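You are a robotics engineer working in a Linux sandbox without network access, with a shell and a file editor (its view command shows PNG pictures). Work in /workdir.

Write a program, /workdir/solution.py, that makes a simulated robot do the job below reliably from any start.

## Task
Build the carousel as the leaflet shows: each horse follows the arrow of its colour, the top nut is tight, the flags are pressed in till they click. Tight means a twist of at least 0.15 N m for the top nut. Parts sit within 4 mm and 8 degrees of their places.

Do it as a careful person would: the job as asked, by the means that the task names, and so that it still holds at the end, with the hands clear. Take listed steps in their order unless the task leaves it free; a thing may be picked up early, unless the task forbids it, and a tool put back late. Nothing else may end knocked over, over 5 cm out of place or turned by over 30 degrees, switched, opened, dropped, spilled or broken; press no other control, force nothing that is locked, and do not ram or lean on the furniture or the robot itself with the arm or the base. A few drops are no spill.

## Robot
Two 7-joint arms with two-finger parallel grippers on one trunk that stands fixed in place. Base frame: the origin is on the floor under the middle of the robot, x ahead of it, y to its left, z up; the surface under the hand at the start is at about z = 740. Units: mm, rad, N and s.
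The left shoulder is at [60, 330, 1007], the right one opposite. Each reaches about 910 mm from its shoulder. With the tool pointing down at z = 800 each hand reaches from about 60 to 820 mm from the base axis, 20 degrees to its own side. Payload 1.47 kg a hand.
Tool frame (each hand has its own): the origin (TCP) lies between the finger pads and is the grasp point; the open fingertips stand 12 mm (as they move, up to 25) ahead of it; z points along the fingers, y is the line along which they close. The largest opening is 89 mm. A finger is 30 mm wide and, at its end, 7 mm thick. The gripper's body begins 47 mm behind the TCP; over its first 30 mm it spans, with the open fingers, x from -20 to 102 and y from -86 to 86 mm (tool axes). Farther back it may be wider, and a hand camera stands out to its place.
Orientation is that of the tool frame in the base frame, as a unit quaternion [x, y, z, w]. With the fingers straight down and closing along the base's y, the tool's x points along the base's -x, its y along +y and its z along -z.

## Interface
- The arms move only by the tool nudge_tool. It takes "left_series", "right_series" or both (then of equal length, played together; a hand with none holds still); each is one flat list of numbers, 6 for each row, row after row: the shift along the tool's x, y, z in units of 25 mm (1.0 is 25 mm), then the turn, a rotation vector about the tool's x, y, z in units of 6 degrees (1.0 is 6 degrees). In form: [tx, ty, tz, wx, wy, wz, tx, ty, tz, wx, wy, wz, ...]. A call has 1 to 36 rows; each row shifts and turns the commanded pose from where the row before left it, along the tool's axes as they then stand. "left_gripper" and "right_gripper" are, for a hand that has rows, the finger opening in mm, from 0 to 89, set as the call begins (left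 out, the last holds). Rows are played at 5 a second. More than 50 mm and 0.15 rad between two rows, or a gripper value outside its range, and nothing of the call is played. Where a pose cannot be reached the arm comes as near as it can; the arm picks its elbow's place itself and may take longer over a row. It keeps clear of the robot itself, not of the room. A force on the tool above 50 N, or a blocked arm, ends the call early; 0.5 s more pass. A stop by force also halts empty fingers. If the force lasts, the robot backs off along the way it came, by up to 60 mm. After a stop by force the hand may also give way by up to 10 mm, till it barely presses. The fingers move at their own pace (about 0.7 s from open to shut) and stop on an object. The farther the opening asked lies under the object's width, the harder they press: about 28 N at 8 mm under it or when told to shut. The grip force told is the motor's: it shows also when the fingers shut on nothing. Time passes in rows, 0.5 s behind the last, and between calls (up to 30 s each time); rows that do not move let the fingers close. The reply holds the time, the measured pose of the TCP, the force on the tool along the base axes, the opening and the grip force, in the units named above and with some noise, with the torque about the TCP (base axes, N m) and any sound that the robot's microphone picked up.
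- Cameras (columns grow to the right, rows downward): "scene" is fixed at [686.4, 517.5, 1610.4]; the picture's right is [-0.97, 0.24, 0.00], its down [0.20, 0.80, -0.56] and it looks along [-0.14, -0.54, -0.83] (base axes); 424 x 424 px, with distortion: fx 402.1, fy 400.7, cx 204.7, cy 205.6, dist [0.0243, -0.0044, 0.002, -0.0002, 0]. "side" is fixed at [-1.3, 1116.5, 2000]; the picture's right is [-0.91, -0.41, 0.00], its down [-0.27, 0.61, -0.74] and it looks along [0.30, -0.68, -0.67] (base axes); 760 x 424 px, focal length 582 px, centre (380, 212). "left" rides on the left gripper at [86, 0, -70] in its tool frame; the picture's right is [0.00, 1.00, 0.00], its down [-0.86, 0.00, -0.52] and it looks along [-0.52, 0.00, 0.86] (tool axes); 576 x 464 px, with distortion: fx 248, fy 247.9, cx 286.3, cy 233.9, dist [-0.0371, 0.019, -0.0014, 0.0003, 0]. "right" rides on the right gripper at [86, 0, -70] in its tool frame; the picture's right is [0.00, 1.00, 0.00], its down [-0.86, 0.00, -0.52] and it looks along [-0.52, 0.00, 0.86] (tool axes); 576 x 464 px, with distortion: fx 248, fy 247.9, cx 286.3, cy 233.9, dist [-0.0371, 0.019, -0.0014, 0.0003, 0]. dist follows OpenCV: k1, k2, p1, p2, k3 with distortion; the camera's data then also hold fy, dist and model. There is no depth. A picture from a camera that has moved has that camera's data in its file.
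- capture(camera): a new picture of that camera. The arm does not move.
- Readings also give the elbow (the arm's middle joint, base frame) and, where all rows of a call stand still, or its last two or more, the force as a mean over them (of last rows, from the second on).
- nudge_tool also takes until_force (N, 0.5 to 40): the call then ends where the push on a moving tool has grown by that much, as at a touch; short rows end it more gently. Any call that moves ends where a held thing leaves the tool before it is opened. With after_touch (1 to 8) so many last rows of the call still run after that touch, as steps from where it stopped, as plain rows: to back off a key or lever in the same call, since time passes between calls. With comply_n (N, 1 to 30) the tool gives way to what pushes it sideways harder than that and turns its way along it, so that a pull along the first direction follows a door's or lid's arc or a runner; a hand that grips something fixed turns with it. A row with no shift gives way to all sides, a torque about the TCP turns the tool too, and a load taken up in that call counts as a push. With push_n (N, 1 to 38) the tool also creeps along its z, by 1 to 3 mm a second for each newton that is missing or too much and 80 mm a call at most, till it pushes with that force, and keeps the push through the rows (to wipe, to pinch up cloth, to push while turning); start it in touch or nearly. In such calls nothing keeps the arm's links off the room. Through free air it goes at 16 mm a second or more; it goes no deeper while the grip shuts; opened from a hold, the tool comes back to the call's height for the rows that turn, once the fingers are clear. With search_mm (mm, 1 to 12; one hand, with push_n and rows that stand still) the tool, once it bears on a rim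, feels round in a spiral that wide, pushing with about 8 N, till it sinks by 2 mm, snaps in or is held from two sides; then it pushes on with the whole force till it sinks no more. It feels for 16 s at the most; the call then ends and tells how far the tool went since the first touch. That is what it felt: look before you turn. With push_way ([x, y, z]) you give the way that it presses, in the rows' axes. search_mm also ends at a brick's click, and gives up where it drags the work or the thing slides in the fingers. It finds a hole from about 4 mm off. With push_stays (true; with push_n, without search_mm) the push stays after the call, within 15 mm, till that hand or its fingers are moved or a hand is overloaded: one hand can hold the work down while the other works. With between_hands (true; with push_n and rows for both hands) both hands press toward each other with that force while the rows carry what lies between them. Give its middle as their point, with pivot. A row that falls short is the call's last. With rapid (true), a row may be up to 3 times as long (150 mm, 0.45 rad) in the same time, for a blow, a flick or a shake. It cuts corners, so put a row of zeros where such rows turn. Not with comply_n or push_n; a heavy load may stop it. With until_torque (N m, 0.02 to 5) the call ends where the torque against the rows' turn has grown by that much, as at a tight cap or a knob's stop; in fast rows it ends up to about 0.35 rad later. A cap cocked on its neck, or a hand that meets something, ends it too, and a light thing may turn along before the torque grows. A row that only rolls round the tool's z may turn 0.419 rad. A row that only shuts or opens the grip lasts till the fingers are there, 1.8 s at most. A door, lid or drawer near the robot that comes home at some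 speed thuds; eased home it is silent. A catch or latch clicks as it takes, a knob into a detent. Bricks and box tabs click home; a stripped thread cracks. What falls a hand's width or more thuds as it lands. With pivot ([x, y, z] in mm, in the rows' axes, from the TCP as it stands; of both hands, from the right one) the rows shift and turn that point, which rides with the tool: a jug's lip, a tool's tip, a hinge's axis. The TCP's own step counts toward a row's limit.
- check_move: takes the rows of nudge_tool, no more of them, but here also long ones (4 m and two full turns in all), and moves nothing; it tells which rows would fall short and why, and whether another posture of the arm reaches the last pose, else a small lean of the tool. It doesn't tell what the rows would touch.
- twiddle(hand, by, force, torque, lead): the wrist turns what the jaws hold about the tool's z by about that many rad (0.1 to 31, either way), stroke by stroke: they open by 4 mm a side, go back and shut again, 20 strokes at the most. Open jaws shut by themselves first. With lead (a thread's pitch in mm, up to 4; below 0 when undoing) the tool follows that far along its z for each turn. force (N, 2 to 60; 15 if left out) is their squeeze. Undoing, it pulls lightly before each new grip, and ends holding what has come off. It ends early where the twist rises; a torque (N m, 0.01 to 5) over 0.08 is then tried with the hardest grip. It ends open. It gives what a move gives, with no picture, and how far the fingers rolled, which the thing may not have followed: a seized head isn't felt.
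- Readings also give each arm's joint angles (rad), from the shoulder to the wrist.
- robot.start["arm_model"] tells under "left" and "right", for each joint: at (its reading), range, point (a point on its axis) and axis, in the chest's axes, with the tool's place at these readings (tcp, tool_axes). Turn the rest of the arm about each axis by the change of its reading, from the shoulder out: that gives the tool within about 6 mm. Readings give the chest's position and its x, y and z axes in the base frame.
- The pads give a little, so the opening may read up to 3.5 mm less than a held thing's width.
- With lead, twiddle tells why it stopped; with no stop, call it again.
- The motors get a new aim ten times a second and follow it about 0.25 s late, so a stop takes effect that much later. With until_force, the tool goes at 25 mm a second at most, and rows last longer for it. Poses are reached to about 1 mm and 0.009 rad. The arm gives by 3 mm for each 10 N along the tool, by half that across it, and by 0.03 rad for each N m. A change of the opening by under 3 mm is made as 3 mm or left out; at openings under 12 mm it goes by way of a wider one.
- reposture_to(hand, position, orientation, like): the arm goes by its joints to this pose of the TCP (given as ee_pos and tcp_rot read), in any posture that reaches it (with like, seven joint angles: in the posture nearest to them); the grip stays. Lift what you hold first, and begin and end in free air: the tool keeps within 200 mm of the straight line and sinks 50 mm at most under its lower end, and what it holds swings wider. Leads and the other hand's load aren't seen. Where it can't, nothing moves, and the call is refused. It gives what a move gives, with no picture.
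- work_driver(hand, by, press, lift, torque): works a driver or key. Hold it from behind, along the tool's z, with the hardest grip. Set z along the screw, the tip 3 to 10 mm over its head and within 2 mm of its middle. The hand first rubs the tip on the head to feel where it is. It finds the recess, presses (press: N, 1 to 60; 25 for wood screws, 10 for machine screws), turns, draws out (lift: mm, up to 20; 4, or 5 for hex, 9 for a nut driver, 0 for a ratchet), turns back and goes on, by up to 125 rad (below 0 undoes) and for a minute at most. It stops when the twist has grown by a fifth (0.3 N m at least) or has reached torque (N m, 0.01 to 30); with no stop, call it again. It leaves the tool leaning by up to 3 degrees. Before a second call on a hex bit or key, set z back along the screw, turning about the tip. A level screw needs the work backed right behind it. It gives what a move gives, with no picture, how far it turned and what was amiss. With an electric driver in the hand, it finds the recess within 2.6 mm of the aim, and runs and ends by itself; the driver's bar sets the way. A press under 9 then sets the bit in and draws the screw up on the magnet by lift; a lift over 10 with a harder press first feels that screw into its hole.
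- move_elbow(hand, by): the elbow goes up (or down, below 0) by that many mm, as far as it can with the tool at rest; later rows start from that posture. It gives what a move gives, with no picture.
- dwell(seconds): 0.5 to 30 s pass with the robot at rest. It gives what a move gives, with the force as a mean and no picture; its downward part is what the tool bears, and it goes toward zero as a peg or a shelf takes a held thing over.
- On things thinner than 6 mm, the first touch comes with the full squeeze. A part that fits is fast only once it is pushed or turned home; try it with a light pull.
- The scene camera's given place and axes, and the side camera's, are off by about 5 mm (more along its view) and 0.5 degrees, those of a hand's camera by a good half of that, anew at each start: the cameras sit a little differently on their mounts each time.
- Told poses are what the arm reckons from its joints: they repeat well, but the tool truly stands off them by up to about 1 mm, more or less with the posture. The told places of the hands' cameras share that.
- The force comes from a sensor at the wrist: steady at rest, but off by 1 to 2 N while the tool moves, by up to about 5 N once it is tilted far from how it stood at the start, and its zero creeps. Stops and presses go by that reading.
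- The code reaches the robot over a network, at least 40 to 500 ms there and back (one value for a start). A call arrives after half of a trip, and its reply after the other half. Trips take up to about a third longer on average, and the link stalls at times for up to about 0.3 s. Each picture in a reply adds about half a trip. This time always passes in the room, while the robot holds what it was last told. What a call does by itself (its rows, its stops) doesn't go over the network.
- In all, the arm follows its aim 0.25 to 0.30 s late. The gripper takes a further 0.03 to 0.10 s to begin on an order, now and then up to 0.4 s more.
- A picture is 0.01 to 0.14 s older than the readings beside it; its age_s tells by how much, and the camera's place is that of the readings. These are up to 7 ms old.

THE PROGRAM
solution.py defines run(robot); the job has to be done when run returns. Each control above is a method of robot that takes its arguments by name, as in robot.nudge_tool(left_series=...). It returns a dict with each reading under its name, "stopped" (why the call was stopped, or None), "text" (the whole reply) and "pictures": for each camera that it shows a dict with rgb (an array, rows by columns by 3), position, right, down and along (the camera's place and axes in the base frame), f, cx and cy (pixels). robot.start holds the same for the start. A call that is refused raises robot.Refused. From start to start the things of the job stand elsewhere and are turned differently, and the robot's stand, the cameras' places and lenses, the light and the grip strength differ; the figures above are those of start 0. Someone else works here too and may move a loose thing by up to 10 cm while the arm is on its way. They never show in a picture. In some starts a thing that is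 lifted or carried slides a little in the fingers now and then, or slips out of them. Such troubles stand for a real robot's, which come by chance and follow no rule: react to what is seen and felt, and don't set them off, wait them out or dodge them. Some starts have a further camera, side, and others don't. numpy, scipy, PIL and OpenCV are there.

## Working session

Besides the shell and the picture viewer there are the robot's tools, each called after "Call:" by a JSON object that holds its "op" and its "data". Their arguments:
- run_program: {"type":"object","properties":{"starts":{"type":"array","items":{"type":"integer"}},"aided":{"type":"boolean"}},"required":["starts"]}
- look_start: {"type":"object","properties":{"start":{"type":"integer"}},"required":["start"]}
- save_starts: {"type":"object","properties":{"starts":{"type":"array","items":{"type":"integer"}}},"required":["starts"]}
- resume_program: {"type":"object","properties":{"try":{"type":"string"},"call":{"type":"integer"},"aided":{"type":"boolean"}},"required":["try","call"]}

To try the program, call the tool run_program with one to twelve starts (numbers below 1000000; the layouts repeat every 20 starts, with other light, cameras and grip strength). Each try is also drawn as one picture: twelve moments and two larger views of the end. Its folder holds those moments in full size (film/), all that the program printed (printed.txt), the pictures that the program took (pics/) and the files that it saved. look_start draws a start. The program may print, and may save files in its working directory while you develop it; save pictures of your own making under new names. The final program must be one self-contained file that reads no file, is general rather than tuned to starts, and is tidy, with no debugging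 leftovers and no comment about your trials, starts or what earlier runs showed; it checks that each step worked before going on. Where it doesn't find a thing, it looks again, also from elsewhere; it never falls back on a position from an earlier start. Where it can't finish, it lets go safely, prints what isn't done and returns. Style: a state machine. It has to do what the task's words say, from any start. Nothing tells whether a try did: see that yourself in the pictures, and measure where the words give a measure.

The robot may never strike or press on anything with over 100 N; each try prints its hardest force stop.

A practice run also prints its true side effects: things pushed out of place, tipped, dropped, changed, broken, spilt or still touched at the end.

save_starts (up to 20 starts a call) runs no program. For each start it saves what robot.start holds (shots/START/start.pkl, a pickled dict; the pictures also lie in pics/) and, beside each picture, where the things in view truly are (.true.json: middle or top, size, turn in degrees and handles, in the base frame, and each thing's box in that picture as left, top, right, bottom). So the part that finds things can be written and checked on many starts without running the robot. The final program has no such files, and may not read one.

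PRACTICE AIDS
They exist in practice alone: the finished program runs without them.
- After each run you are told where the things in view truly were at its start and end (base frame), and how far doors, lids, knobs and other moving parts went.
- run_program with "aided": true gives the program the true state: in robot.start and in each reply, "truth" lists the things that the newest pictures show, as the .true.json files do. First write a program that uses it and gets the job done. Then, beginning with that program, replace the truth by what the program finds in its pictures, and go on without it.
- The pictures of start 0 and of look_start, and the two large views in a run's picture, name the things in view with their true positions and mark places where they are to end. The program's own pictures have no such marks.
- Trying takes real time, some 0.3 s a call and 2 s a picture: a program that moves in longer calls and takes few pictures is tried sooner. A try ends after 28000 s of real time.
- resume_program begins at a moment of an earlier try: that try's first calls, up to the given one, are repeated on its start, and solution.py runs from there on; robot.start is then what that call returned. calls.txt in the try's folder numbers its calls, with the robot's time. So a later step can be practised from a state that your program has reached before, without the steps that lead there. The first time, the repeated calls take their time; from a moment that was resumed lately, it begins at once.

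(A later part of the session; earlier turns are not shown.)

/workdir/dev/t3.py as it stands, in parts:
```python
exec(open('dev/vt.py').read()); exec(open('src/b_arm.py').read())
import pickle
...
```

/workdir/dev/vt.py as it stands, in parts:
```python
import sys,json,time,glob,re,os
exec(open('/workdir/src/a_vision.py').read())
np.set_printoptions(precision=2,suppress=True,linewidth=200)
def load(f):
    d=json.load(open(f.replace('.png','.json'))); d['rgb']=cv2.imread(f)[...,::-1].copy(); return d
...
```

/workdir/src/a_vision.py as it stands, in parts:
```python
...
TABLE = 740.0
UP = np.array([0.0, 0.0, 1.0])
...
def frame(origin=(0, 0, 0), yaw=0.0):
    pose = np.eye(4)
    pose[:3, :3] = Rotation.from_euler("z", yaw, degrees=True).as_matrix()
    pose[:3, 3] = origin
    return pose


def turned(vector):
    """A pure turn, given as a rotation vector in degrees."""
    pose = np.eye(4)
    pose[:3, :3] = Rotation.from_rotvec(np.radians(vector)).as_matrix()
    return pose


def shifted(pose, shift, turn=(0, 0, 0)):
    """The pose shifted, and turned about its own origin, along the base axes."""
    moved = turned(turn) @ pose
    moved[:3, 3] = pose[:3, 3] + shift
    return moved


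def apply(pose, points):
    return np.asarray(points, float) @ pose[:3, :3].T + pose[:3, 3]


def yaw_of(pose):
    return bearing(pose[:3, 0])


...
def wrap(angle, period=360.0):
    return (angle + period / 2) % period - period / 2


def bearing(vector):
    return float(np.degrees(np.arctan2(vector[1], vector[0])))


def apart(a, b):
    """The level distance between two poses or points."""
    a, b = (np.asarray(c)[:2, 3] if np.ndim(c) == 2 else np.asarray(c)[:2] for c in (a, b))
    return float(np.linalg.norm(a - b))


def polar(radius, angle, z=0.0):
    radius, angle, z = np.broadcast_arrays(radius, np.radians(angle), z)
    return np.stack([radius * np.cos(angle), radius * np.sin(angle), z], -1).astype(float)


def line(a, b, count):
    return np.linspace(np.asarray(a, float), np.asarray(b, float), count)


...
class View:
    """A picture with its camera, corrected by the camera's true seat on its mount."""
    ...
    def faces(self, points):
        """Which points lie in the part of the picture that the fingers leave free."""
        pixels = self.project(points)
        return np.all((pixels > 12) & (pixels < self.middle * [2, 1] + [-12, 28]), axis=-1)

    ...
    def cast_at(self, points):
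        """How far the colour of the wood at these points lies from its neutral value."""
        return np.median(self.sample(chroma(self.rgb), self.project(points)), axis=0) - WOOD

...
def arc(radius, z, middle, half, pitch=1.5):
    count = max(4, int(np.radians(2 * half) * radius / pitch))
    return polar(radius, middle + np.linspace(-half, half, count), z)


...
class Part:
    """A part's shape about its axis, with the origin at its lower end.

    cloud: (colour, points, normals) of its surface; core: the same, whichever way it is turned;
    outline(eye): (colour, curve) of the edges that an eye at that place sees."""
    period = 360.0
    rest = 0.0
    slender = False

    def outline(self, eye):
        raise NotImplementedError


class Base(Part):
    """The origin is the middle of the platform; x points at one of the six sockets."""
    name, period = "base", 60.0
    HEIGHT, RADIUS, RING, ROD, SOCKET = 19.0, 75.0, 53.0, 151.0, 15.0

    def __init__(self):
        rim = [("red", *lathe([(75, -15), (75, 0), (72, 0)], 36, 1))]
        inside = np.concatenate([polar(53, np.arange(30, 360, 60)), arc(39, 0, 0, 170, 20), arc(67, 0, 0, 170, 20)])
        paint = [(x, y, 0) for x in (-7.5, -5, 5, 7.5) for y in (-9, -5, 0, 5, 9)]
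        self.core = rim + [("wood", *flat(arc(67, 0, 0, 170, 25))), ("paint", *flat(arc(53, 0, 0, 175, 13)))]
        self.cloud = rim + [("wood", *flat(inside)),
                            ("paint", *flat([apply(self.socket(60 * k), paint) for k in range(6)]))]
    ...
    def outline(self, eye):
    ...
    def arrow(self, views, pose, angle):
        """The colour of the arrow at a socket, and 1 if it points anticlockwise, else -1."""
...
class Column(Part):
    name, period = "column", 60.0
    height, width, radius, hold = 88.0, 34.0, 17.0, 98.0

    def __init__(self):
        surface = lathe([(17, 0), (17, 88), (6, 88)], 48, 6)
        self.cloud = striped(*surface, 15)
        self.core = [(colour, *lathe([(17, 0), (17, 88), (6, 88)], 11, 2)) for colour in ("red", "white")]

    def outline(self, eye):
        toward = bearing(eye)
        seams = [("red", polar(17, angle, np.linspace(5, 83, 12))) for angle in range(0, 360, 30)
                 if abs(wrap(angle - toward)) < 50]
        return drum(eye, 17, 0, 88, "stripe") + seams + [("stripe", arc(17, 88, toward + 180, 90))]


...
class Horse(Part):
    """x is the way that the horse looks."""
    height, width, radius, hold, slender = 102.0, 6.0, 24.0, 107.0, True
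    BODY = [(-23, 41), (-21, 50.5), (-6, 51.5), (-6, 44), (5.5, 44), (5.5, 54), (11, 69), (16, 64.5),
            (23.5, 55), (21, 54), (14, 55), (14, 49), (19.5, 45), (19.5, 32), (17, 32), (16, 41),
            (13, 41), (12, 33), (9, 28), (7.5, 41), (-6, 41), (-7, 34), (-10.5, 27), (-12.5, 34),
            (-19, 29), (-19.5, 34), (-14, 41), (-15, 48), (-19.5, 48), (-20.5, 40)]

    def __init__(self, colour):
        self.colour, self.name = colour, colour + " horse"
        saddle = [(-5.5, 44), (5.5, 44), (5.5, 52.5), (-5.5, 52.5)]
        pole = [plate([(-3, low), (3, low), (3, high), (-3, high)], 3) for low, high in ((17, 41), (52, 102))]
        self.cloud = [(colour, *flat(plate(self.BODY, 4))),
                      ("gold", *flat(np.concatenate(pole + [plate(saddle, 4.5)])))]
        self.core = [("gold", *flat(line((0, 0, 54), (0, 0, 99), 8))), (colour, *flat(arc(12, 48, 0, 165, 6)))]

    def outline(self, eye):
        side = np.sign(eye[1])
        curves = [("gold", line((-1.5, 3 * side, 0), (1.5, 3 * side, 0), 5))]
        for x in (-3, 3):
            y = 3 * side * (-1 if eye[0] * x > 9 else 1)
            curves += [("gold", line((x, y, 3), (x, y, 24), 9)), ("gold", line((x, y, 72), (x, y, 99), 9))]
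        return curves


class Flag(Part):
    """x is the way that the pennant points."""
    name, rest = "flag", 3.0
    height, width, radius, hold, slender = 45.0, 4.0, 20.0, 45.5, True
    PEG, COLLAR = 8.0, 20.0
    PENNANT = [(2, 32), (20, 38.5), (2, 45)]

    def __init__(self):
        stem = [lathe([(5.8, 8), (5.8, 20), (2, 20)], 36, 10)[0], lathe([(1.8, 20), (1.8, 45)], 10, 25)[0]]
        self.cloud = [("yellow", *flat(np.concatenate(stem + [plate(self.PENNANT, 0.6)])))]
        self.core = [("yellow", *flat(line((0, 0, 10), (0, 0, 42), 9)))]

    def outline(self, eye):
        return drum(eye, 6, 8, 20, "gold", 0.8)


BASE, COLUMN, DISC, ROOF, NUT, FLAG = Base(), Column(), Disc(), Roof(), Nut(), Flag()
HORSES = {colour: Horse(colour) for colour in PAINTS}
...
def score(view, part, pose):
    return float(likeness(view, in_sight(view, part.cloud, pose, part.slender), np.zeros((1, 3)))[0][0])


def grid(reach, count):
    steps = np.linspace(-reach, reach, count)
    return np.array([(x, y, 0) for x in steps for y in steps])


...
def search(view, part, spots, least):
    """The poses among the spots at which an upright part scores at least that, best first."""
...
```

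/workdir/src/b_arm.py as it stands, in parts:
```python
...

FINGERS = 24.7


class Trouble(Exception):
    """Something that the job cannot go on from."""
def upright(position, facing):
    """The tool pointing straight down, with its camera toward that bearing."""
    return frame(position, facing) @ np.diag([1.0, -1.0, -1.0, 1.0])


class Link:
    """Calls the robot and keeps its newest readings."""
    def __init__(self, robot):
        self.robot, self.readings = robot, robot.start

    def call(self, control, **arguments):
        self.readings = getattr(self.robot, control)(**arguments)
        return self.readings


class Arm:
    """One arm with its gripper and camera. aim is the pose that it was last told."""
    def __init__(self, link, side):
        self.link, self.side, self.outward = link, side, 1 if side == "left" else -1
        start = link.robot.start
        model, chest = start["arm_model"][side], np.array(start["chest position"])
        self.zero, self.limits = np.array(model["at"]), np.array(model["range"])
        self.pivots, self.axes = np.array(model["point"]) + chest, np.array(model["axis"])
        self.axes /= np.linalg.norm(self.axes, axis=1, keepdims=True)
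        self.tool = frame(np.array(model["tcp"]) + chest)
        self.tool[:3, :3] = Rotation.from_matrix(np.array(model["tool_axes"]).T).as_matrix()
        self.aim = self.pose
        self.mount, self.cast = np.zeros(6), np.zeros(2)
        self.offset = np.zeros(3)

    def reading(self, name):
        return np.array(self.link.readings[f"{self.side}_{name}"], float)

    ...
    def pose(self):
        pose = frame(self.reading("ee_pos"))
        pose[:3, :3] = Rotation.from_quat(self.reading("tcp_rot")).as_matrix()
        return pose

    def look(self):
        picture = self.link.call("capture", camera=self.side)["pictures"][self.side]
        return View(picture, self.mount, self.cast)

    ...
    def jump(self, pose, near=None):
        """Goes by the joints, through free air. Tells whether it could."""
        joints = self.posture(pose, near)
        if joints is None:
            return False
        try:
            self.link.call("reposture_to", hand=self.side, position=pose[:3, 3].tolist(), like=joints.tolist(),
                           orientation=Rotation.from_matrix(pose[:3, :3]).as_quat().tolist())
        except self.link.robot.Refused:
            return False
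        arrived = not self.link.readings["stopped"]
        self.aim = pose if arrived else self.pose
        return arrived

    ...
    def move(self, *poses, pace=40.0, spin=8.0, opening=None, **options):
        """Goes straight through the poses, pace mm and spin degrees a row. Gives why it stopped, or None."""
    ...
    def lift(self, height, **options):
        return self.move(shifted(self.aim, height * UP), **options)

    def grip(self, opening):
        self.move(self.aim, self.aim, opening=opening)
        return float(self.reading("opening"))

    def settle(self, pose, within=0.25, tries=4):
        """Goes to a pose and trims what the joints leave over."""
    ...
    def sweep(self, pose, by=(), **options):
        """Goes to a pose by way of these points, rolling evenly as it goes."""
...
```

View /workdir/v/a.png

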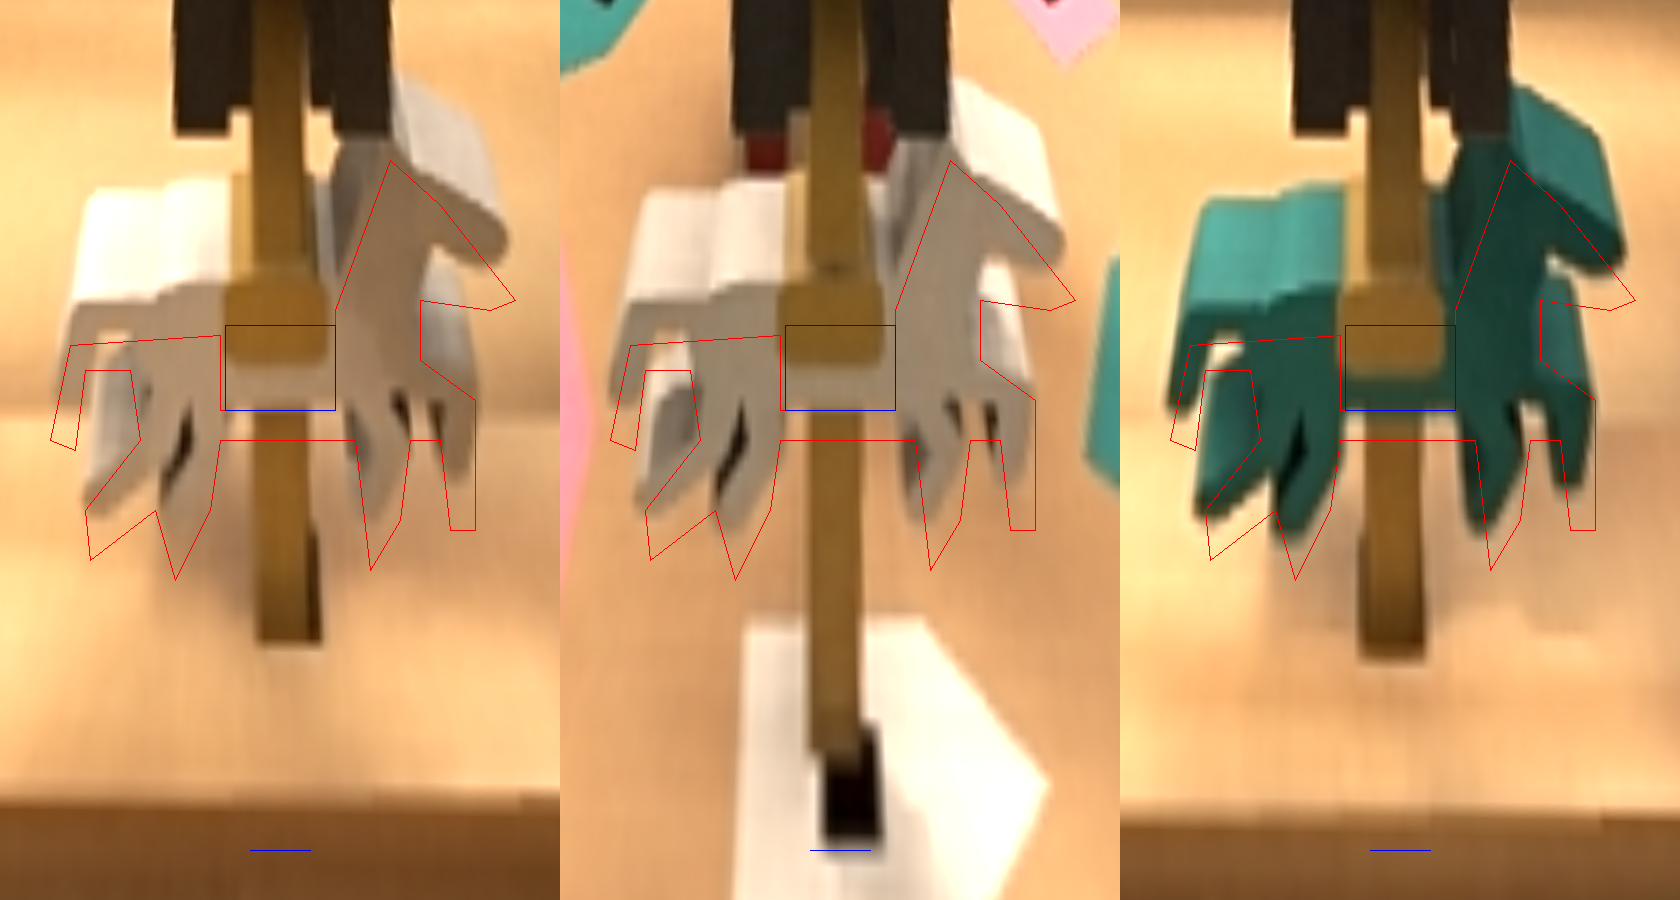

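```bash
cd /workdir && python3 - <<'E'
a=open('src/a_vision.py').read()
a=a.replace('''        curves = [("gold", line((-1.5, 3 * side, 0), (1.5, 3 * side, 0), 5))]
        for x in (-3, 3):
            y = 3 * side * (-1 if eye[0] * x > 9 else 1)
            curves += [("gold", line((x, y, 3), (x, y, 24), 9)), ("gold", line((x, y, 72), (x, y, 99), 9))]
        return curves''','''        curves = [("gold", line((-1.5, 3 * side, 0), (1.5, 3 * side, 0), 7)),
                  ("gold", line((-3, 4.5 * side, 44.2), (3, 4.5 * side, 44.2), 5))]
        for x in (-3, 3):
            y = 3 * side * (-1 if eye[0] * x > 9 else 1)
            curves += [("gold", line((x, y, 3), (x, y, 28), 11)),
                       ("gold", line((1.77 * x, 4.5 * side, 46), (1.77 * x, 4.5 * side, 51), 4))]
        return curves''')
a=a.replace('''88.0, 34.0, 17.0, 98.0''','''88.0, 34.0, 17.0, 100.0''').replace('''45.0, 4.0, 20.0, 45.5, True''','''45.0, 4.0, 20.0, 46.0, True''')
a=a.replace('''    period = 360.0
    rest = 0.0
''','''    period = 360.0
    rest = 0.0
    least = 0.6
''')
a=a.replace('''name, period = "base", 60.0''','''name, period, least = "base", 60.0, 0.35''')
a=a.replace('''    height, width, radius, hold, slender = 102.0''','''    least = 0.4
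    height, width, radius, hold, slender = 102.0''')
a=a.replace('''name, rest = "flag", 3.0''','''name, rest, least = "flag", 3.0, 0.35''')
open('src/a_vision.py','w').write(a)

b=open('src/b_arm.py').read()
b=b.replace('''FINGERS = 24.7
''','''FINGERS, PALM = 24.7, 47.0
CRUISE, SPAN = 1000.0, 645.0
''')
b=b.replace('''        self.aim = self.pose
        self.mount, self.cast = np.zeros(6), np.zeros(2)
        self.offset = np.zeros(3)
''','''        self.mount, self.cast, self.offset = np.zeros(6), np.zeros(2), np.zeros(3)
        self.aim = self.pose
''')
b=b.replace('''pose = frame(self.reading("ee_pos"))''','''pose = frame(self.reading("ee_pos") - self.offset)''')
b=b.replace('''        return View(picture, self.mount, self.cast)''','''        return View({**picture, "position": picture["position"] - self.offset}, self.mount, self.cast)''')
b=b.replace('''            self.link.call("reposture_to", hand=self.side, position=pose[:3, 3].tolist(), like=joints.tolist(),
                           orientation=Rotation.from_matrix(pose[:3, :3]).as_quat().tolist())''','''            self.link.call("reposture_to", hand=self.side, position=(pose[:3, 3] + self.offset).tolist(),
                           orientation=Rotation.from_matrix(pose[:3, :3]).as_quat().tolist(), like=joints.tolist())''')
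b+='''
    def above(self, pose):
        """The nearest pose at cruising height that the arm reaches."""
        out = pose[:2, 3] - self.pivots[0, :2]
        high = pose.copy()
        high[:3, 3] = np.r_[self.pivots[0, :2] + out * min(1, SPAN / np.linalg.norm(out)), CRUISE]
        return high

    def travel(self, pose, opening=None):
        """With an empty hand: up, across by the joints, and down to the pose."""
        if self.aim[2, 3] < CRUISE - 45:
            self.move(self.above(self.aim))
        high = pose if pose[2, 3] >= CRUISE - 45 else self.above(pose)
        if not self.jump(high):
            self.sweep(high)
        if high is not pose:
            self.move(pose, opening=opening)

    def park(self):
        home = upright((400, 300 * self.outward, CRUISE), 90 * self.outward)
        if apart(self.aim, home) > 20:
            self.travel(home)
'''
open('src/b_arm.py','w').write(b)
E
cat > src/c_job.py <<'E'


# ---------------------------------------------------------------- the job

State = Enum("State", "CALIBRATE NEXT SURVEY APPROACH GRASP CARRY AIM INSERT TIGHTEN RELEASE CHECK FINISH")

TIGHT = 0.23
PITCH = 1.25


class Step:
    """A part and its seat on the base.

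    mouth is the height at which it first meets its mate, gap the height over that from which it is
    aimed, and facing the camera's bearing against the part's x (None if any will do)."""

    def __init__(self, part, seat, mouth=BASE.ROD, gap=12.0, facing=None):
        self.part, self.seat, self.mouth, self.gap, self.facing = part, seat, mouth, gap, facing
        self.on_rod = facing is None
        self.picks = self.pushes = self.surveys = 0


def leaflet(arrows):
    """The steps in the leaflet's order, for these arrows by their angle on the base."""
    ring = (240, 300, 0, 60, 120, 180)
    steps = [Step(COLUMN, frame())]
    for angle in ring:
        colour, way = arrows[angle]
        seat = frame(polar(BASE.RING, angle, -BASE.SOCKET), angle + 90 * way)
        steps.append(Step(HORSES[colour], seat, mouth=0.0, gap=25.0, facing=-90 * way))
    canopy = COLUMN.height + DISC.THICK
    steps += [Step(DISC, frame(COLUMN.height * UP)), Step(ROOF, frame(canopy * UP)),
              Step(NUT, frame((canopy + ROOF.height) * UP))]
    for angle in ring:
        seat = frame(polar(DISC.RING, angle, canopy - FLAG.PEG), -90)
        steps.append(Step(FLAG, seat, mouth=canopy, gap=14.0, facing=0 if angle > 180 else 180))
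    return steps


def spots(centre, reach, z, pitch):
    """Level grid points about a centre, listed block by block."""
    points = grid(reach, int(2 * reach / pitch) + 1) + np.r_[centre[:2], z]
    return points[np.argsort(points[:, :2] // 36 @ [100, 1], kind="stable")]


def sightings(view, part, z, pitch=3.0):
    """Where a view shows a part standing at that height, best first."""
    ahead = view.eye + view.camera[:3, 2] * [120, 120, 0]
    points = spots(ahead, 260, z, pitch)
    points = points[view.faces(points + 0.5 * part.height * UP)]
    return search(view, part, points, part.least) if len(points) else []


class Job:
    def __init__(self, robot):
        self.link = Link(robot)
        self.arms = [Arm(self.link, side) for side in ("right", "left")]
        self.arm = self.arms[0]
        self.base, self.marker = None, (BASE, frame())
        self.steps, self.loose = None, {}
        self.found = self.grip = None

    def run(self, state=State.CALIBRATE):
        try:
            while state is not State.FINISH:
                state = getattr(self, state.name.lower())()
        except (Trouble, self.link.robot.Refused) as trouble:
            print("Stopped:", trouble)
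            self.let_go()
        for arm in self.arms:
            arm.park()
        undone = ["the whole carousel"] if self.steps is None else [step.part.name for step in self.steps]
        print("Not done: " + ", ".join(undone) if undone else "The carousel is built.")

    # ------------------------------------------------------------ what the states share

    @property
    def step(self):
        return self.steps[0]

    @property
    def board(self):
        return self.base[2, 3] - BASE.HEIGHT

    @property
    def held(self):
        return self.arm.pose @ self.grip

    def use(self, arm):
        for other in self.arms:
            if other is not arm:
                other.park()
        self.arm = arm

    def lookouts(self, attempt):
        """Poses from which the arm in use sees its half of the table; others at each attempt."""
        facing = (180, 240, 120, 0)[attempt % 4]
        for ahead, aside in ((520, 240), (650, 170)):
            middle = np.array([ahead, aside * self.arm.outward, 960])
            yield upright(middle + polar(25, facing), facing)

    def seat(self):
        """Where the part in hand belongs, in the nearest of the turns that are all the same."""
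        seat = self.base @ self.step.seat
        off = yaw_of(self.held) - yaw_of(seat)
        period = self.step.part.period
        return seat @ frame(yaw=off - wrap(off, period) if period else off)

    def tool_for(self, height):
        """The tool's pose that holds the part over its seat, its end at that height over the platform."""
        return shifted(self.seat(), (height - self.step.seat[2, 3]) * UP) @ np.linalg.inv(self.grip)

    def holding(self):
        return self.arm.reading("opening") > max(2.0, self.step.part.width - 4.0)

    def locate(self, view):
        """Measures the carousel's pose anew. Tells whether the view allowed it."""
        part, seat = self.marker
        expected = self.base @ seat
        doubt = (3, 3, 0, 0, 0, 2)
        pose, agreeing = fit(view, part.outline, expected, doubt)
        if agreeing < 70:
            guesses = [climb([view], part, expected, 12, 15)]
            guesses += search(view, part, spots(expected[:3, 3], 130, expected[2, 3], 5), part.least)[:1]
            for _, guess in guesses:
                other, count = fit(view, part.outline, guess, doubt)
                if count > agreeing + 10:
                    pose, agreeing = other, count
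        if agreeing < 25:
            return False
        turn = wrap(yaw_of(pose) - yaw_of(expected), part.period)
        self.base = frame(pose[:3, 3], yaw_of(expected) + turn) @ np.linalg.inv(seat)
        return True

    def measure_grip(self, view):
        """Measures how the part lies in the fingers. Tells whether the view allowed it."""
        part, tool = self.step.part, self.arm.pose
        pinch = apply(tool, (0, 0, FINGERS - 8))
        doubt = (1, 1, 0.3, 1, 1, 0.5) if part.slender else (1.5, 1.5, 0.7, 0.7, 0.7, 3 * bool(part.period))
        pose, agreeing = fit(view, part.outline, self.held, doubt, pivot=pinch)
        if agreeing >= 12:
            self.grip = np.linalg.inv(tool) @ pose
        return agreeing >= 12

    def sight(self, view, near):
        """The pose of the step's part at or about a place, or None."""
        part = self.step.part
        value, pose = climb([view], part, near, 10, 180)
        if value < part.least:
            others = search(view, part, spots(near[:3, 3], 120, near[2, 3], 3), part.least)
            others = [other for _, other in others if apart(other, self.base) > BASE.RADIUS]
            if not others:
                return None
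            pose = others[0]
        if not part.slender:
            pose, _ = fit(view, part.outline, pose, (2, 2, 1, 0, 0, 5 * bool(part.period)))
        return pose

    def tool_at(self, pose):
        """The tool's pose for taking the step's part where it stands."""
        if self.step.on_rod:
            facing = -90 * self.arm.outward
            if self.step.part is COLUMN:
                facing += wrap(yaw_of(pose) + 7.5 - facing, 15)
        else:
            facing = yaw_of(pose) + self.step.facing
        return upright(pose[:3, 3] + self.step.part.hold * UP, facing)

    def detour(self, start, end):
        """Points that lead round the carousel's rod instead of over it."""
        axis = self.base[:3, 3]
        radius, begin = max(apart(end, axis), BASE.RING), bearing(start - axis)
        turn = wrap(bearing(end - axis) - begin)
        free = np.degrees(np.arccos(min(1, radius / apart(start, axis))))
        return [np.r_[(axis + polar(radius, begin + np.sign(turn) * angle))[:2], end[2]]
                for angle in np.arange(free, abs(turn), 25)]

    def let_go(self):
        for arm in self.arms:
            if arm.reading("grip_force") > 5:
                arm.grip(min(89, arm.reading("opening") + 12))
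                arm.move(arm.aim @ frame((0, 0, -50)))

    # ------------------------------------------------------------ the states

    def calibrate(self):
        """Each camera circles the base, to find its own seat, the base and the arrows."""
        for arm in self.arms:
            self.use(arm)
            rough = self.find_base() if self.base is None else self.base
            views, poses = [], []
            for quarter, tilt in enumerate((15, -10, 0, -10)):
                facing = 180 + 90 * quarter * arm.outward
                place = np.r_[rough[:2, 3], 975] + polar(20 + 2 * tilt, facing) + polar(25, facing - 90) - (8, 0, 0)
                arm.travel(upright(place, facing) @ turned((0, -tilt, 0)))
                view = arm.look()
                value, pose = climb([view], BASE, rough, 15, 15)
                if value < BASE.least:
                    self.base = None
                    return State.CALIBRATE
                if not views:
                    arm.cast = view.cast_at(apply(pose, arc(66, 0, 0, 175, 10)))
                views.append(view)
                poses.append(fit(view, BASE.outline, pose, (5, 5, 5, 0, 0, 3))[0])
            arm.mount, pose, error = calibrate(views, poses)
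            if error > 0.4:
                raise Trouble("the views of the base do not agree")
            if self.base is None:
                self.base = pose
            else:
                arm.offset = (pose - self.base)[:3, 3]
                arm.aim = shifted(arm.aim, -arm.offset)
        pink = [angle for angle in range(0, 360, 60) if BASE.arrow(views, pose, angle)[0] == "pink"]
        front = min(pink, key=lambda angle: abs(wrap(yaw_of(pose) + angle)), default=0)
        self.base = self.base @ frame(yaw=front)
        self.steps = leaflet({angle: BASE.arrow(views, pose, angle + front) for angle in range(0, 360, 60)})
        return State.NEXT

    def find_base(self):
        for attempt in range(3):
            middle = upright((540, 60 * self.arm.outward, 985), 180)
            for pose in ([] if attempt else [middle]) + list(self.lookouts(attempt)):
                self.arm.travel(pose)
                seen = sightings(self.arm.look(), BASE, TABLE + 28, 6)
                if seen:
                    return seen[0][1]
        raise Trouble("the base is not to be seen")

    def next(self):
        if not self.steps:
            return State.FINISH
        return State.APPROACH if self.loose.get(self.step.part) else State.SURVEY

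    def survey(self):
        """Looks the table over for the parts that are still to be fitted."""
        if self.step.surveys >= 4:
            raise Trouble(f"no {self.step.part.name} is to be found")
        views = []
        for arm in sorted(self.arms, key=lambda arm: arm is not self.arm):
            self.use(arm)
            for pose in self.lookouts(self.step.surveys):
                arm.travel(pose)
                views.append(arm.look())
        self.step.surveys += 1
        wanted = [step.part for step in self.steps]
        taken, self.loose = [(BASE.RADIUS, self.base)], {}
        for part in (DISC, ROOF, COLUMN, HORSES["pink"], HORSES["teal"], NUT, HORSES["white"], FLAG):
            if part not in wanted:
                continue
            rated = []
            for view in views:
                for _, pose in sightings(view, part, self.board + part.rest):
                    if all(apart(pose, other) > 12 for _, other in rated):
                        middle = pose[:3, 3] + 0.5 * part.height * UP
                        seeing = [view] + [other for other in views if other is not view and other.faces(middle)
                                           and apart(other.eye, pose) < 260]
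                        pose = climb(seeing, part, pose, 3, 180)[1]
                        rated.append((np.mean([score(other, part, pose) for other in seeing]), pose))
            self.loose[part] = []
            for value, pose in sorted(rated, key=lambda item: -item[0]):
                free = all(apart(pose, other) > radius + 0.5 * part.radius for radius, other in taken)
                if free and value > 0.8 * part.least and len(self.loose[part]) < wanted.count(part):
                    self.loose[part].append(pose)
                    taken.append((part.radius, pose))
        return State.NEXT

    def approach(self):
        """Goes over the nearest of the step's parts and sights it from close by."""
        part = self.step.part
        self.loose[part].sort(key=lambda pose: apart(pose, self.base))
        pose = self.loose[part].pop(0)
        self.use(min(self.arms, key=lambda arm: apart(pose, arm.pivots[0])))
        clear = (part.height + FINGERS - part.hold + 18) * UP
        for _ in range(5):
            hover = shifted(self.tool_at(pose), clear)
            if apart(hover, self.arm.aim) > 30 or abs(wrap(yaw_of(hover) - yaw_of(self.arm.aim))) > 30:
                self.arm.travel(hover, opening=part.width + 14)
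            else:
                self.arm.sweep(hover)
            pose = self.sight(self.arm.look(), pose)
            if pose is None:
                break
            tool = self.tool_at(pose)
            if apart(tool, hover) < 4 and abs(wrap(yaw_of(tool) - yaw_of(hover))) < 6:
                self.found = pose
                return State.GRASP
        return State.NEXT

    def grasp(self):
        part, arm = self.step.part, self.arm
        self.step.picks += 1
        if self.step.picks > 5:
            raise Trouble(f"the {part.name} cannot be taken")
        hover, tool = arm.aim, self.tool_at(self.found)
        arm.sweep(shifted(tool, (hover - tool)[2, 3] * UP), opening=part.width + 14)
        pose = None if arm.move(tool, pace=5, until_force=6) else self.sight(arm.look(), self.found)
        if pose is not None and apart(pose, self.found) < 4:
            arm.settle(shifted(tool, (pose - self.found)[:3, 3]), within=0.5, tries=1)
            if abs(arm.grip(0) - part.width) < 3.5 and self.holding():
                self.grip = np.linalg.inv(arm.pose) @ pose
                arm.lift(32, pace=8)
                return State.CARRY
            arm.grip(part.width + 14)
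        arm.move(shifted(arm.aim, (hover - arm.aim)[2, 3] * UP))
        self.loose[part].append(self.found)
        return State.APPROACH

    def carry(self):
        step, arm = self.step, self.arm
        tallest = HORSES["pink"].height - BASE.HEIGHT + 17 if step.part is not FLAG else step.seat[2, 3] + FLAG.height + 10
        high = self.tool_for(max(tallest, step.mouth + step.gap))
        if step.on_rod:
            high = high @ frame((-35, 0, 0))
        arm.lift((high - arm.aim)[2, 3])
        if self.holding():
            arm.sweep(high, by=[] if step.on_rod else self.detour(arm.aim[:3, 3], high[:3, 3]))
        if self.holding() and not step.on_rod:
            arm.move(self.tool_for(step.mouth + step.gap), pace=25, opening=0)
        if not self.holding():
            raise Trouble(f"the {step.part.name} slipped out")
        return State.AIM

    def aim(self):
        """Sights the part against its seat, till a new look changes nothing."""
        step, arm = self.step, self.arm
        for _ in range(4):
            view = arm.look()
            self.locate(view)
            self.measure_grip(view)
            target = self.tool_for(step.mouth + step.gap)
            if apart(target, arm.pose) < 1.5:
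                break
            arm.move(target, pace=20)
        return State.INSERT

    def insert(self):
        step, arm = self.step, self.arm
        step.pushes += 1
        if step.pushes > 8:
            raise Trouble(f"the {step.part.name} does not go in")
        end = step.seat[2, 3]
        if step.part is NUT:
            end = step.mouth - 5
        elif step.on_rod:
            end = max(end, BASE.ROD + 4 - PALM - step.part.hold + 2)
        above = self.tool_for(step.mouth + 3)
        if step.on_rod and step.pushes > 1:
            above = shifted(above, polar(0.9, 137 * step.pushes))
        arm.settle(above)
        beyond = 0 if step.part is COLUMN else 3
        arm.move(shifted(arm.aim, (end - beyond - step.mouth - 3) * UP), pace=5 if step.on_rod else 3, until_force=3.5)
        short = (self.held - self.base)[2, 3] - end
        if not step.on_rod and (short > 2 or step.part is FLAG):
            arm.move(*[arm.aim] * 5, push_n=26 if step.part is FLAG else 10, search_mm=3)
            arm.aim = arm.pose
            short = (self.held - self.base)[2, 3] - end
        if short < 2:
            return State.TIGHTEN if step.part is NUT else State.RELEASE
        arm.lift(step.mouth + step.gap - end - short, pace=10)
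        return State.AIM

    def pin(self, arm):
        """Presses the platform's edge to the mat with the other hand's shut fingers. Gives the way back."""
        angle = yaw_of(self.base) + 60 * round((120 * arm.outward - yaw_of(self.base)) / 60)
        sideways = upright((0, 0, 0), angle + 180) @ turned((0, 72, 0))

        def corner_at(radius, height):
            return shifted(sideways, self.base[:3, 3] + polar(radius, angle, height) - apply(sideways, (-15, 0, FINGERS)))

        way = [corner_at(190, 130), corner_at(110, 10), corner_at(70.5, 10)]
        arm.grip(6)
        if not arm.jump(way[0]) or arm.move(way[1], pace=25) or arm.move(way[2], pace=5, until_force=4):
            raise Trouble("the other hand does not get to the base")
        arm.move(corner_at(70.5, -8), pace=2, until_force=3)
        arm.move(*[arm.aim] * 10, push_n=15, push_way=(-UP @ sideways[:3, :3]).tolist(), push_stays=True)
        return way[::-1]

    def tighten(self):
        """Runs the nut down in long strokes, then turns it in small steps till it is tight."""
        arm = self.arm
        helper = next(other for other in self.arms if other is not arm)
        way_back = self.pin(helper)
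        twist, centre = 0.0, arm.pose[:3, 3]
        for _ in range(12):
            room = 2.85 - arm.reading("joint angles")[6]
            while room > 0.1 and twist < TIGHT:
                turn = min(np.degrees(room), 20 if twist > 0.06 else 80)
                series = [0, 0, PITCH * turn / 360 / 25 / 4, 0, 0, turn / 6 / 4] * 4 + [0] * 12
                self.link.call("nudge_tool", **{f"{arm.side}_series": series})
                twist = arm.reading("moment")[2]
                room = 2.85 - arm.reading("joint angles")[6]
                centre[2] -= PITCH * turn / 360
            arm.aim = arm.pose
            arm.grip(NUT.width + 14)
            if twist >= TIGHT:
                break
            back = -np.degrees(2.85 + arm.reading("joint angles")[6])
            self.link.call("nudge_tool", **{f"{arm.side}_series": [0, 0, 0, 0, 0, back / 6 / 15] * 15})
            arm.aim = arm.pose
            arm.move(upright(centre, yaw_of(arm.pose)))
            arm.grip(0)
        helper.aim = helper.pose
        helper.move(*way_back, pace=20)
        helper.jump(upright((400, 300 * helper.outward, CRUISE), 90 * helper.outward))
        if twist < TIGHT:
            raise Trouble("the top nut does not get tight")
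        return State.RELEASE

    def release(self):
        part, arm = self.step.part, self.arm
        self.found = self.seat()
        arm.grip(part.width + 11)
        arm.lift(part.height + FINGERS - part.hold + 25 + (60 if part is COLUMN else 0), pace=15)
        self.grip = None
        return State.CHECK

    def check(self):
        """Looks whether the part sits where it belongs."""
        step, view = self.step, self.arm.look()
        self.locate(view)
        seat = self.base @ step.seat
        value, pose = climb([view], step.part, seat, 6, 12)
        if value < 0.8 * step.part.least or apart(pose, seat) > 4.5:
            raise Trouble(f"the {step.part.name} does not sit in its place")
        if step.part is DISC:
            pose, _ = fit(view, DISC.outline, pose, (1, 1, 1, 0, 0, 3))
            self.marker = DISC, np.linalg.inv(self.base) @ pose
        self.steps.pop(0)
        return State.NEXT


def run(robot):
    Job(robot).run()
E
cat > dev/tail.py <<'E'


# ======== DEV TAIL
import pickle, io, base64, time, traceback
np.set_printoptions(precision=2, suppress=True, linewidth=220)
_LOG = open("log.txt", "w"); _N = [0]; _FITS = []
def log(*a): print(*a, file=_LOG, flush=True)
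def P(p): return f"{p[:3,3]} y{yaw_of(p):.1f} l{np.degrees(p[:2,2])}"
_PARTS = {p.name: p for p in (BASE, COLUMN, DISC, ROOF, NUT, FLAG, *HORSES.values())}
_call = Link.call
def _logged(self, control, **k):
    try:
        r = _call(self, control, **k)
    except Exception as e:
        log("REFUSED", control, e); raise
    _N[0] += 1
    h = k.get("hand") or k.get("camera") or ("left" if "left_series" in k else "right")
    if control == "capture":
        log(f"#{_N[0]} {r['time_s']} PIC {h}")
        if "truth" in r and JOB[0].steps:
            j = JOB[0]; at = j.arm.pose[:3, 3]
            for t in r["truth"]:
                c = t.get("centre") or t.get("top")
                if apart(c, at) < 45 or t.get("tilt", 0) > 3: log("      T", t["name"], c, t.get("yaw"), t.get("tilt"))
    else:
        R = Rotation.from_quat(r[h + "_tcp_rot"]).as_matrix()
        o = {a: b for a, b in k.items() if not a.endswith("series") and a not in ("hand", "position", "orientation", "like", "push_way")}
        x = [e for e in r["text"].split("\n") if not e.startswith(("left_", "right_", "chest", "time_s", "stops so", "stopped in", "truth"))]
        log(f"#{_N[0]} {r['time_s']} {control[:4]} {h[0]} n{len(k.get(h + '_series', [])) // 6}", o or "", r[h + "_ee_pos"], f"b{bearing(R[:, 0]):.1f}", np.degrees(-R[:2, 2]).round(1), "F", r[h + "_contact_force"], "Mz", r[h + "_moment"][2], "op", r[h + "_opening"],
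            "q7", r[h + "_joint angles"][6], ("STOP " + r["stopped"][:110]) if r["stopped"] else "", x or "")
    return r
Link.call = _logged
_fit, _climb = fit, climb
def fit(view, outline, pose, doubt, prior=None, pivot=None):
    p, k = _fit(view, outline, pose, doubt, prior, pivot)
    name = outline.__self__.name
    log("   fit", name, k, P(p), "d", (p - pose)[:3, 3]); _FITS.append((_N[0], name, p, view.camera, k))
    return p, k
def climb(views, part, pose, reach, swing):
    v, p = _climb(views, part, pose, reach, swing)
    if traceback.extract_stack(limit=2)[0].name not in ("search", "survey"):
        log("   climb", part.name, round(v, 2), P(p), "d", (p - pose)[:3, 3]); _FITS.append((_N[0], part.name, p, views[0].camera, -v))
    return v, p
class _Pk(pickle.Pickler):
    def persistent_id(s, o):
        if isinstance(o, Part): return "P" + o.name
        if isinstance(o, Link): return "L"
        if isinstance(o, Arm): return "A" + o.side
        if o is Step: return "S"
JOB = [None]; _STATES = {}
def _dump(job, name):
    f = io.BytesIO(); _Pk(f).dump((name, {k: v for k, v in job.__dict__.items() if k != "steps"}, [s.__dict__ for s in job.steps or []], [a.__dict__ for a in job.arms]))
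    _STATES[_N[0]] = f.getvalue(); pickle.dump(_STATES, open("states.pkl", "wb")); pickle.dump(_FITS, open("fits.pkl", "wb"))
def _wrap(name):
    f = getattr(Job, name.lower())
    def g(self):
        _dump(self, name); log(f"== {name} after #{_N[0]}", self.step.part.name if self.steps else "", len(self.steps or []))
        if STOP and self.steps is not None and STOP(name, self): raise SystemExit
        r = f(self)
        if name == "SURVEY":
            for p, l in self.loose.items(): log("   ", p.name, [(round(q[0, 3]), round(q[1, 3]), round(yaw_of(q))) for q in l])
        if name == "CALIBRATE": log("   ", P(self.base), [(a.mount, a.cast, a.offset) for a in self.arms])
        return r
    setattr(Job, name.lower(), g)
for _s in State:
    if hasattr(Job, _s.name.lower()): _wrap(_s.name)
RESUME = STOP = None
def run(robot):
    t = time.time()
    try:
        if RESUME is None:
            JOB[0] = job = Job(robot); job.run()
        else:
            _N[0] = RESUME[0]; link = Link(robot); arms = {s: Arm.__new__(Arm) for s in ("right", "left")}
            class U(pickle.Unpickler):
                def persistent_load(s, i): return _PARTS[i[1:]] if i[0] == "P" else link if i == "L" else arms[i[1:]]
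            name, d, steps, ad = U(io.BytesIO(base64.b64decode(RESUME[1]))).load()
            JOB[0] = job = Job.__new__(Job); job.__dict__.update(d); job.steps = []
            for s in steps:
                job.steps.append(Step(s["part"], s["seat"])); job.steps[-1].__dict__.update(s)
            for a in ad: arms[a["side"]].__dict__.update(a)
            PATCH(job)
            job.run(State[name])
    except SystemExit:
        print("dev stop")
    finally:
        pickle.dump(_FITS, open("fits.pkl", "wb")); print("calls", _N[0], "real", round(time.time() - t), "sim", JOB[0].link.readings["time_s"])
def PATCH(job): pass
E
cat > dev/mk.py <<'E'
"""mk.py [final] | [run call] [--stop EXPR] [--extra file]"""
import sys,glob,pickle,base64
a=sys.argv[1:]; s=''.join(open(f).read() for f in sorted(glob.glob('/workdir/src/*.py')))
if a[:1]!=['final']:
    s+=open('/workdir/dev/tail.py').read()
    if a and not a[0].startswith('--'):
        d=glob.glob(f'/workdir/runs/{int(a[0]):03d}_*')[0]; st=pickle.load(open(d+'/states.pkl','rb')); n=int(a[1])
        s+=f'RESUME = ({n}, "{base64.b64encode(st[n]).decode()}")\n'; print(d)
    if '--stop' in a: s+=f'STOP = lambda name, job: {a[a.index("--stop")+1]}\n'
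    if '--extra' in a: s+=open(a[a.index('--extra')+1]).read()
open('/workdir/solution.py','w').write(s); compile(s,'s','exec'); print(len(s.split('\n')),'lines')
E
sed -i 's/^    HEIGHT, RADIUS, RING, ROD, SOCKET = 19.0, 75.0, 53.0, 151.0, 15.0/    HEIGHT, RADIUS, RING, ROD, SOCKET = 19.0, 75.0, 53.0, 151.0, 15.0\n    height = 0.0/' src/a_vision.py
python3 dev/mk.py --stop "len(job.steps)<=13"
```

```text
1260 lines
```

Call:
{"op": "run_program", "data": {"starts": [0,1], "aided": true}}

```text
start 0: the program crashed; ended at 9 s after 3 calls; force stops 0; side effects: none; picture: runs/013_start0/film.png
truly, at the start (base frame, mm): striped column middle [578.0, -305.0, 793.0], turned -90.0 degrees; pink horse middle [483.0, 335.0, 800.0], turned -90.0 degrees; white horse middle [568.0, 255.0, 800.0], turned -90.0 degrees; teal horse middle [483.0, 255.0, 800.0], turned -90.0 degrees; pink horse middle [483.0, 175.0, 800.0], turned -90.0 degrees; white horse middle [568.0, 335.0, 800.0], turned -90.0 degrees; teal horse middle [568.0, 175.0, 800.0], turned -90.0 degrees; canopy disc middle [663.0, -185.0, 772.0], turned -90.0 degrees; striped roof middle [503.0, -165.0, 770.0], turned -90.0 degrees; top nut middle [488.0, -290.0, 766.0], turned 90.0 degrees; flag peg middle [658.0, 343.0, 774.0], turned -90.0 degrees; flag peg middle [658.0, 301.0, 774.0], turned -90.0 degrees; flag peg middle [658.0, 259.0, 774.0], turned -90.0 degrees; flag peg middle [658.0, 217.0, 774.0], turned -90.0 degrees; flag peg middle [658.0, 175.0, 774.0], turned -90.0 degrees; flag peg middle [658.0, 133.0, 774.0], turned -90.0 degrees
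truly, at the end (base frame, mm): striped column middle [578.0, -305.0, 793.0], turned -90.0 degrees; pink horse middle [483.0, 335.0, 800.0], turned -90.0 degrees; white horse middle [568.0, 255.0, 800.0], turned -90.0 degrees; teal horse middle [483.0, 255.0, 800.0], turned -90.0 degrees; pink horse middle [483.0, 175.0, 800.0], turned -90.0 degrees; white horse middle [568.0, 335.0, 800.0], turned -90.0 degrees; teal horse middle [568.0, 175.0, 800.0], turned -90.0 degrees; canopy disc middle [663.0, -185.0, 772.0], turned -90.0 degrees; striped roof middle [503.0, -165.0, 770.0], turned -90.0 degrees; top nut middle [488.0, -290.0, 766.0], turned 90.0 degrees; flag peg middle [658.0, 343.0, 774.0], turned -90.0 degrees; flag peg middle [658.0, 301.0, 774.0], turned -90.0 degrees; flag peg middle [658.0, 259.0, 774.0], turned -90.0 degrees; flag peg middle [658.0, 217.0, 774.0], turned -90.0 degrees; flag peg middle [658.0, 175.0, 774.0], turned -90.0 degrees; flag peg middle [658.0, 133.0, 774.0], turned -90.0 degrees
Traceback (most recent call last):
  File "solution.py", line 1242, in run
    JOB[0] = job = Job(robot); job.run()
                               ~~~~~~~^^
  File "solution.py", line 803, in run
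    state = getattr(self, state.name.lower())()
  File "solution.py", line 1229, in g
    r = f(self)
  File "solution.py", line 927, in calibrate
    rough = self.find_base() if self.base is None else self.base
            ~~~~~~~~~~~~~~^^
  File "solution.py", line 961, in find_base
    seen = sightings(self.arm.look(), BASE, TABLE + 28, 6)
                     ~~~~~~~~~~~~~^^
  File "solution.py", line 602, in look
    picture = self.link.call("capture", camera=self.side)["pictures"][self.side]
              ~~~~~~~~~~~~~~^^^^^^^^^^^^^^^^^^^^^^^^^^^^^
  File "solution.py", line 1189, in _logged
    log(f"#{_N[0]} {r['time_s']} PIC {h}")
                    ~^^^^^^^^^^
KeyError: 'time_s'

During handling of the above exception, another exception occurred:

Traceback (most recent call last):
  File "solution.py", line 1257, in run
    pickle.dump(_FITS, open("fits.pkl", "wb")); print("calls", _N[0], "real", round(time.time() - t), "sim", JOB[0].link.readings["time_s"])
                                                                                                             ~~~~~~~~~~~~~~~~~~~~^^^^^^^^^^
KeyError: 'time_s'

start 1: the program crashed; ended at 8 s after 3 calls; force stops 0; side effects: none; picture: runs/013_start1/film.png
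truly, at the start (base frame, mm): striped column middle [578.0, -305.0, 793.0], turned -90.0 degrees; pink horse middle [483.0, 335.0, 800.0], turned -90.0 degrees; white horse middle [568.0, 255.0, 800.0], turned -90.0 degrees; teal horse middle [483.0, 255.0, 800.0], turned -90.0 degrees; pink horse middle [483.0, 175.0, 800.0], turned -90.0 degrees; white horse middle [568.0, 335.0, 800.0], turned -90.0 degrees; teal horse middle [568.0, 175.0, 800.0], turned -90.0 degrees; canopy disc middle [663.0, -185.0, 772.0], turned -90.0 degrees; striped roof middle [503.0, -165.0, 770.0], turned -90.0 degrees; top nut middle [488.0, -290.0, 766.0], turned 90.0 degrees; flag peg middle [658.0, 343.0, 774.0], turned -90.0 degrees; flag peg middle [658.0, 301.0, 774.0], turned -90.0 degrees; flag peg middle [658.0, 259.0, 774.0], turned -90.0 degrees; flag peg middle [658.0, 217.0, 774.0], turned -90.0 degrees; flag peg middle [658.0, 175.0, 774.0], turned -90.0 degrees; flag peg middle [658.0, 133.0, 774.0], turned -90.0 degrees
truly, at the end (base frame, mm): striped column middle [578.0, -305.0, 793.0], turned -90.0 degrees; pink horse middle [483.0, 335.0, 800.0], turned -90.0 degrees; white horse middle [568.0, 255.0, 800.0], turned -90.0 degrees; teal horse middle [483.0, 255.0, 800.0], turned -90.0 degrees; pink horse middle [483.0, 175.0, 800.0], turned -90.0 degrees; white horse middle [568.0, 335.0, 800.0], turned -90.0 degrees; teal horse middle [568.0, 175.0, 800.0], turned -90.0 degrees; canopy disc middle [663.0, -185.0, 772.0], turned -90.0 degrees; striped roof middle [503.0, -165.0, 770.0], turned -90.0 degrees; top nut middle [488.0, -290.0, 766.0], turned 90.0 degrees; flag peg middle [658.0, 343.0, 774.0], turned -90.0 degrees; flag peg middle [658.0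, 301.0, 774.0], turned -90.0 degrees; flag peg middle [658.0, 259.0, 774.0], turned -90.0 degrees; flag peg middle [658.0, 217.0, 774.0], turned -90.0 degrees; flag peg middle [658.0, 175.0, 774.0], turned -90.0 degrees; flag peg middle [658.0, 133.0, 774.0], turned -90.0 degrees
Traceback (most recent call last):
  File "solution.py", line 1242, in run
    JOB[0] = job = Job(robot); job.run()
                               ~~~~~~~^^
  File "solution.py", line 803, in run
    state = getattr(self, state.name.lower())()
  File "solution.py", line 1229, in g
    r = f(self)
  File "solution.py", line 927, in calibrate
    rough = self.find_base() if self.base is None else self.base
            ~~~~~~~~~~~~~~^^
  File "solution.py", line 961, in find_base
    seen = sightings(self.arm.look(), BASE, TABLE + 28, 6)
                     ~~~~~~~~~~~~~^^
  File "solution.py", line 602, in look
    picture = self.link.call("capture", camera=self.side)["pictures"][self.side]
              ~~~~~~~~~~~~~~^^^^^^^^^^^^^^^^^^^^^^^^^^^^^
  File "solution.py", line 1189, in _logged
    log(f"#{_N[0]} {r['time_s']} PIC {h}")
                    ~^^^^^^^^^^
KeyError: 'time_s'

During handling of the above exception, another exception occurred:

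Traceback (most recent call last):
  File "solution.py", line 1257, in run
    pickle.dump(_FITS, open("fits.pkl", "wb")); print("calls", _N[0], "real", round(time.time() - t), "sim", JOB[0].link.readings["time_s"])
                                                                                                             ~~~~~~~~~~~~~~~~~~~~^^^^^^^^^^
KeyError: 'time_s'
```

```bash
cd /workdir; ls runs | tail -3; cut -c1-230 runs/013*/log.txt | head -190
```

```text
012_start12
013_start0
013_start1
== CALIBRATE after #0  0
#1 5.8 repo l n0  [399.8, 300.0, 999.9] b90.0 [-0.2 -0. ] F [-0.1, -0.1, 0.3] Mz 0.0 op 88.8 q7 1.66  
#2 8.3 repo r n0  [540.0, -59.9, 985.1] b180.0 [-0.2 -0. ] F [0.0, 0.2, 0.1] Mz 0.0 op 88.8 q7 -2.623  
== CALIBRATE after #0  0
#1 6.0 repo l n0  [399.6, 300.3, 999.7] b89.8 [-0.1  0.2] F [-0.1, -0.1, 0.2] Mz -0.01 op 88.8 q7 1.641  
#2 7.8 repo r n0  [540.1, -60.0, 984.3] b-179.9 [-0.1  0.2] F [-0.2, 0.2, -0.3] Mz 0.0 op 88.8 q7 -2.625  
```

```bash
cd /workdir && python3 - <<'E'
b=open('src/b_arm.py').read()
b=b.replace('''        self.robot, self.readings = robot, robot.start
''','''        self.robot, self.readings = robot, dict(robot.start)
''').replace('''        self.readings = getattr(self.robot, control)(**arguments)
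        return self.readings
''','''        reply = getattr(self.robot, control)(**arguments)
        self.readings.update(reply)
        return reply
''')
open('src/b_arm.py','w').write(b)
t=open('dev/tail.py').read()
t=t.replace('''log(f"#{_N[0]} {r['time_s']} PIC {h}")''','''log(f"#{_N[0]} PIC {h}")''')
open('dev/tail.py','w').write(t)
E
python3 dev/mk.py --stop "len(job.steps)<=13"
```

```text
1261 lines
```

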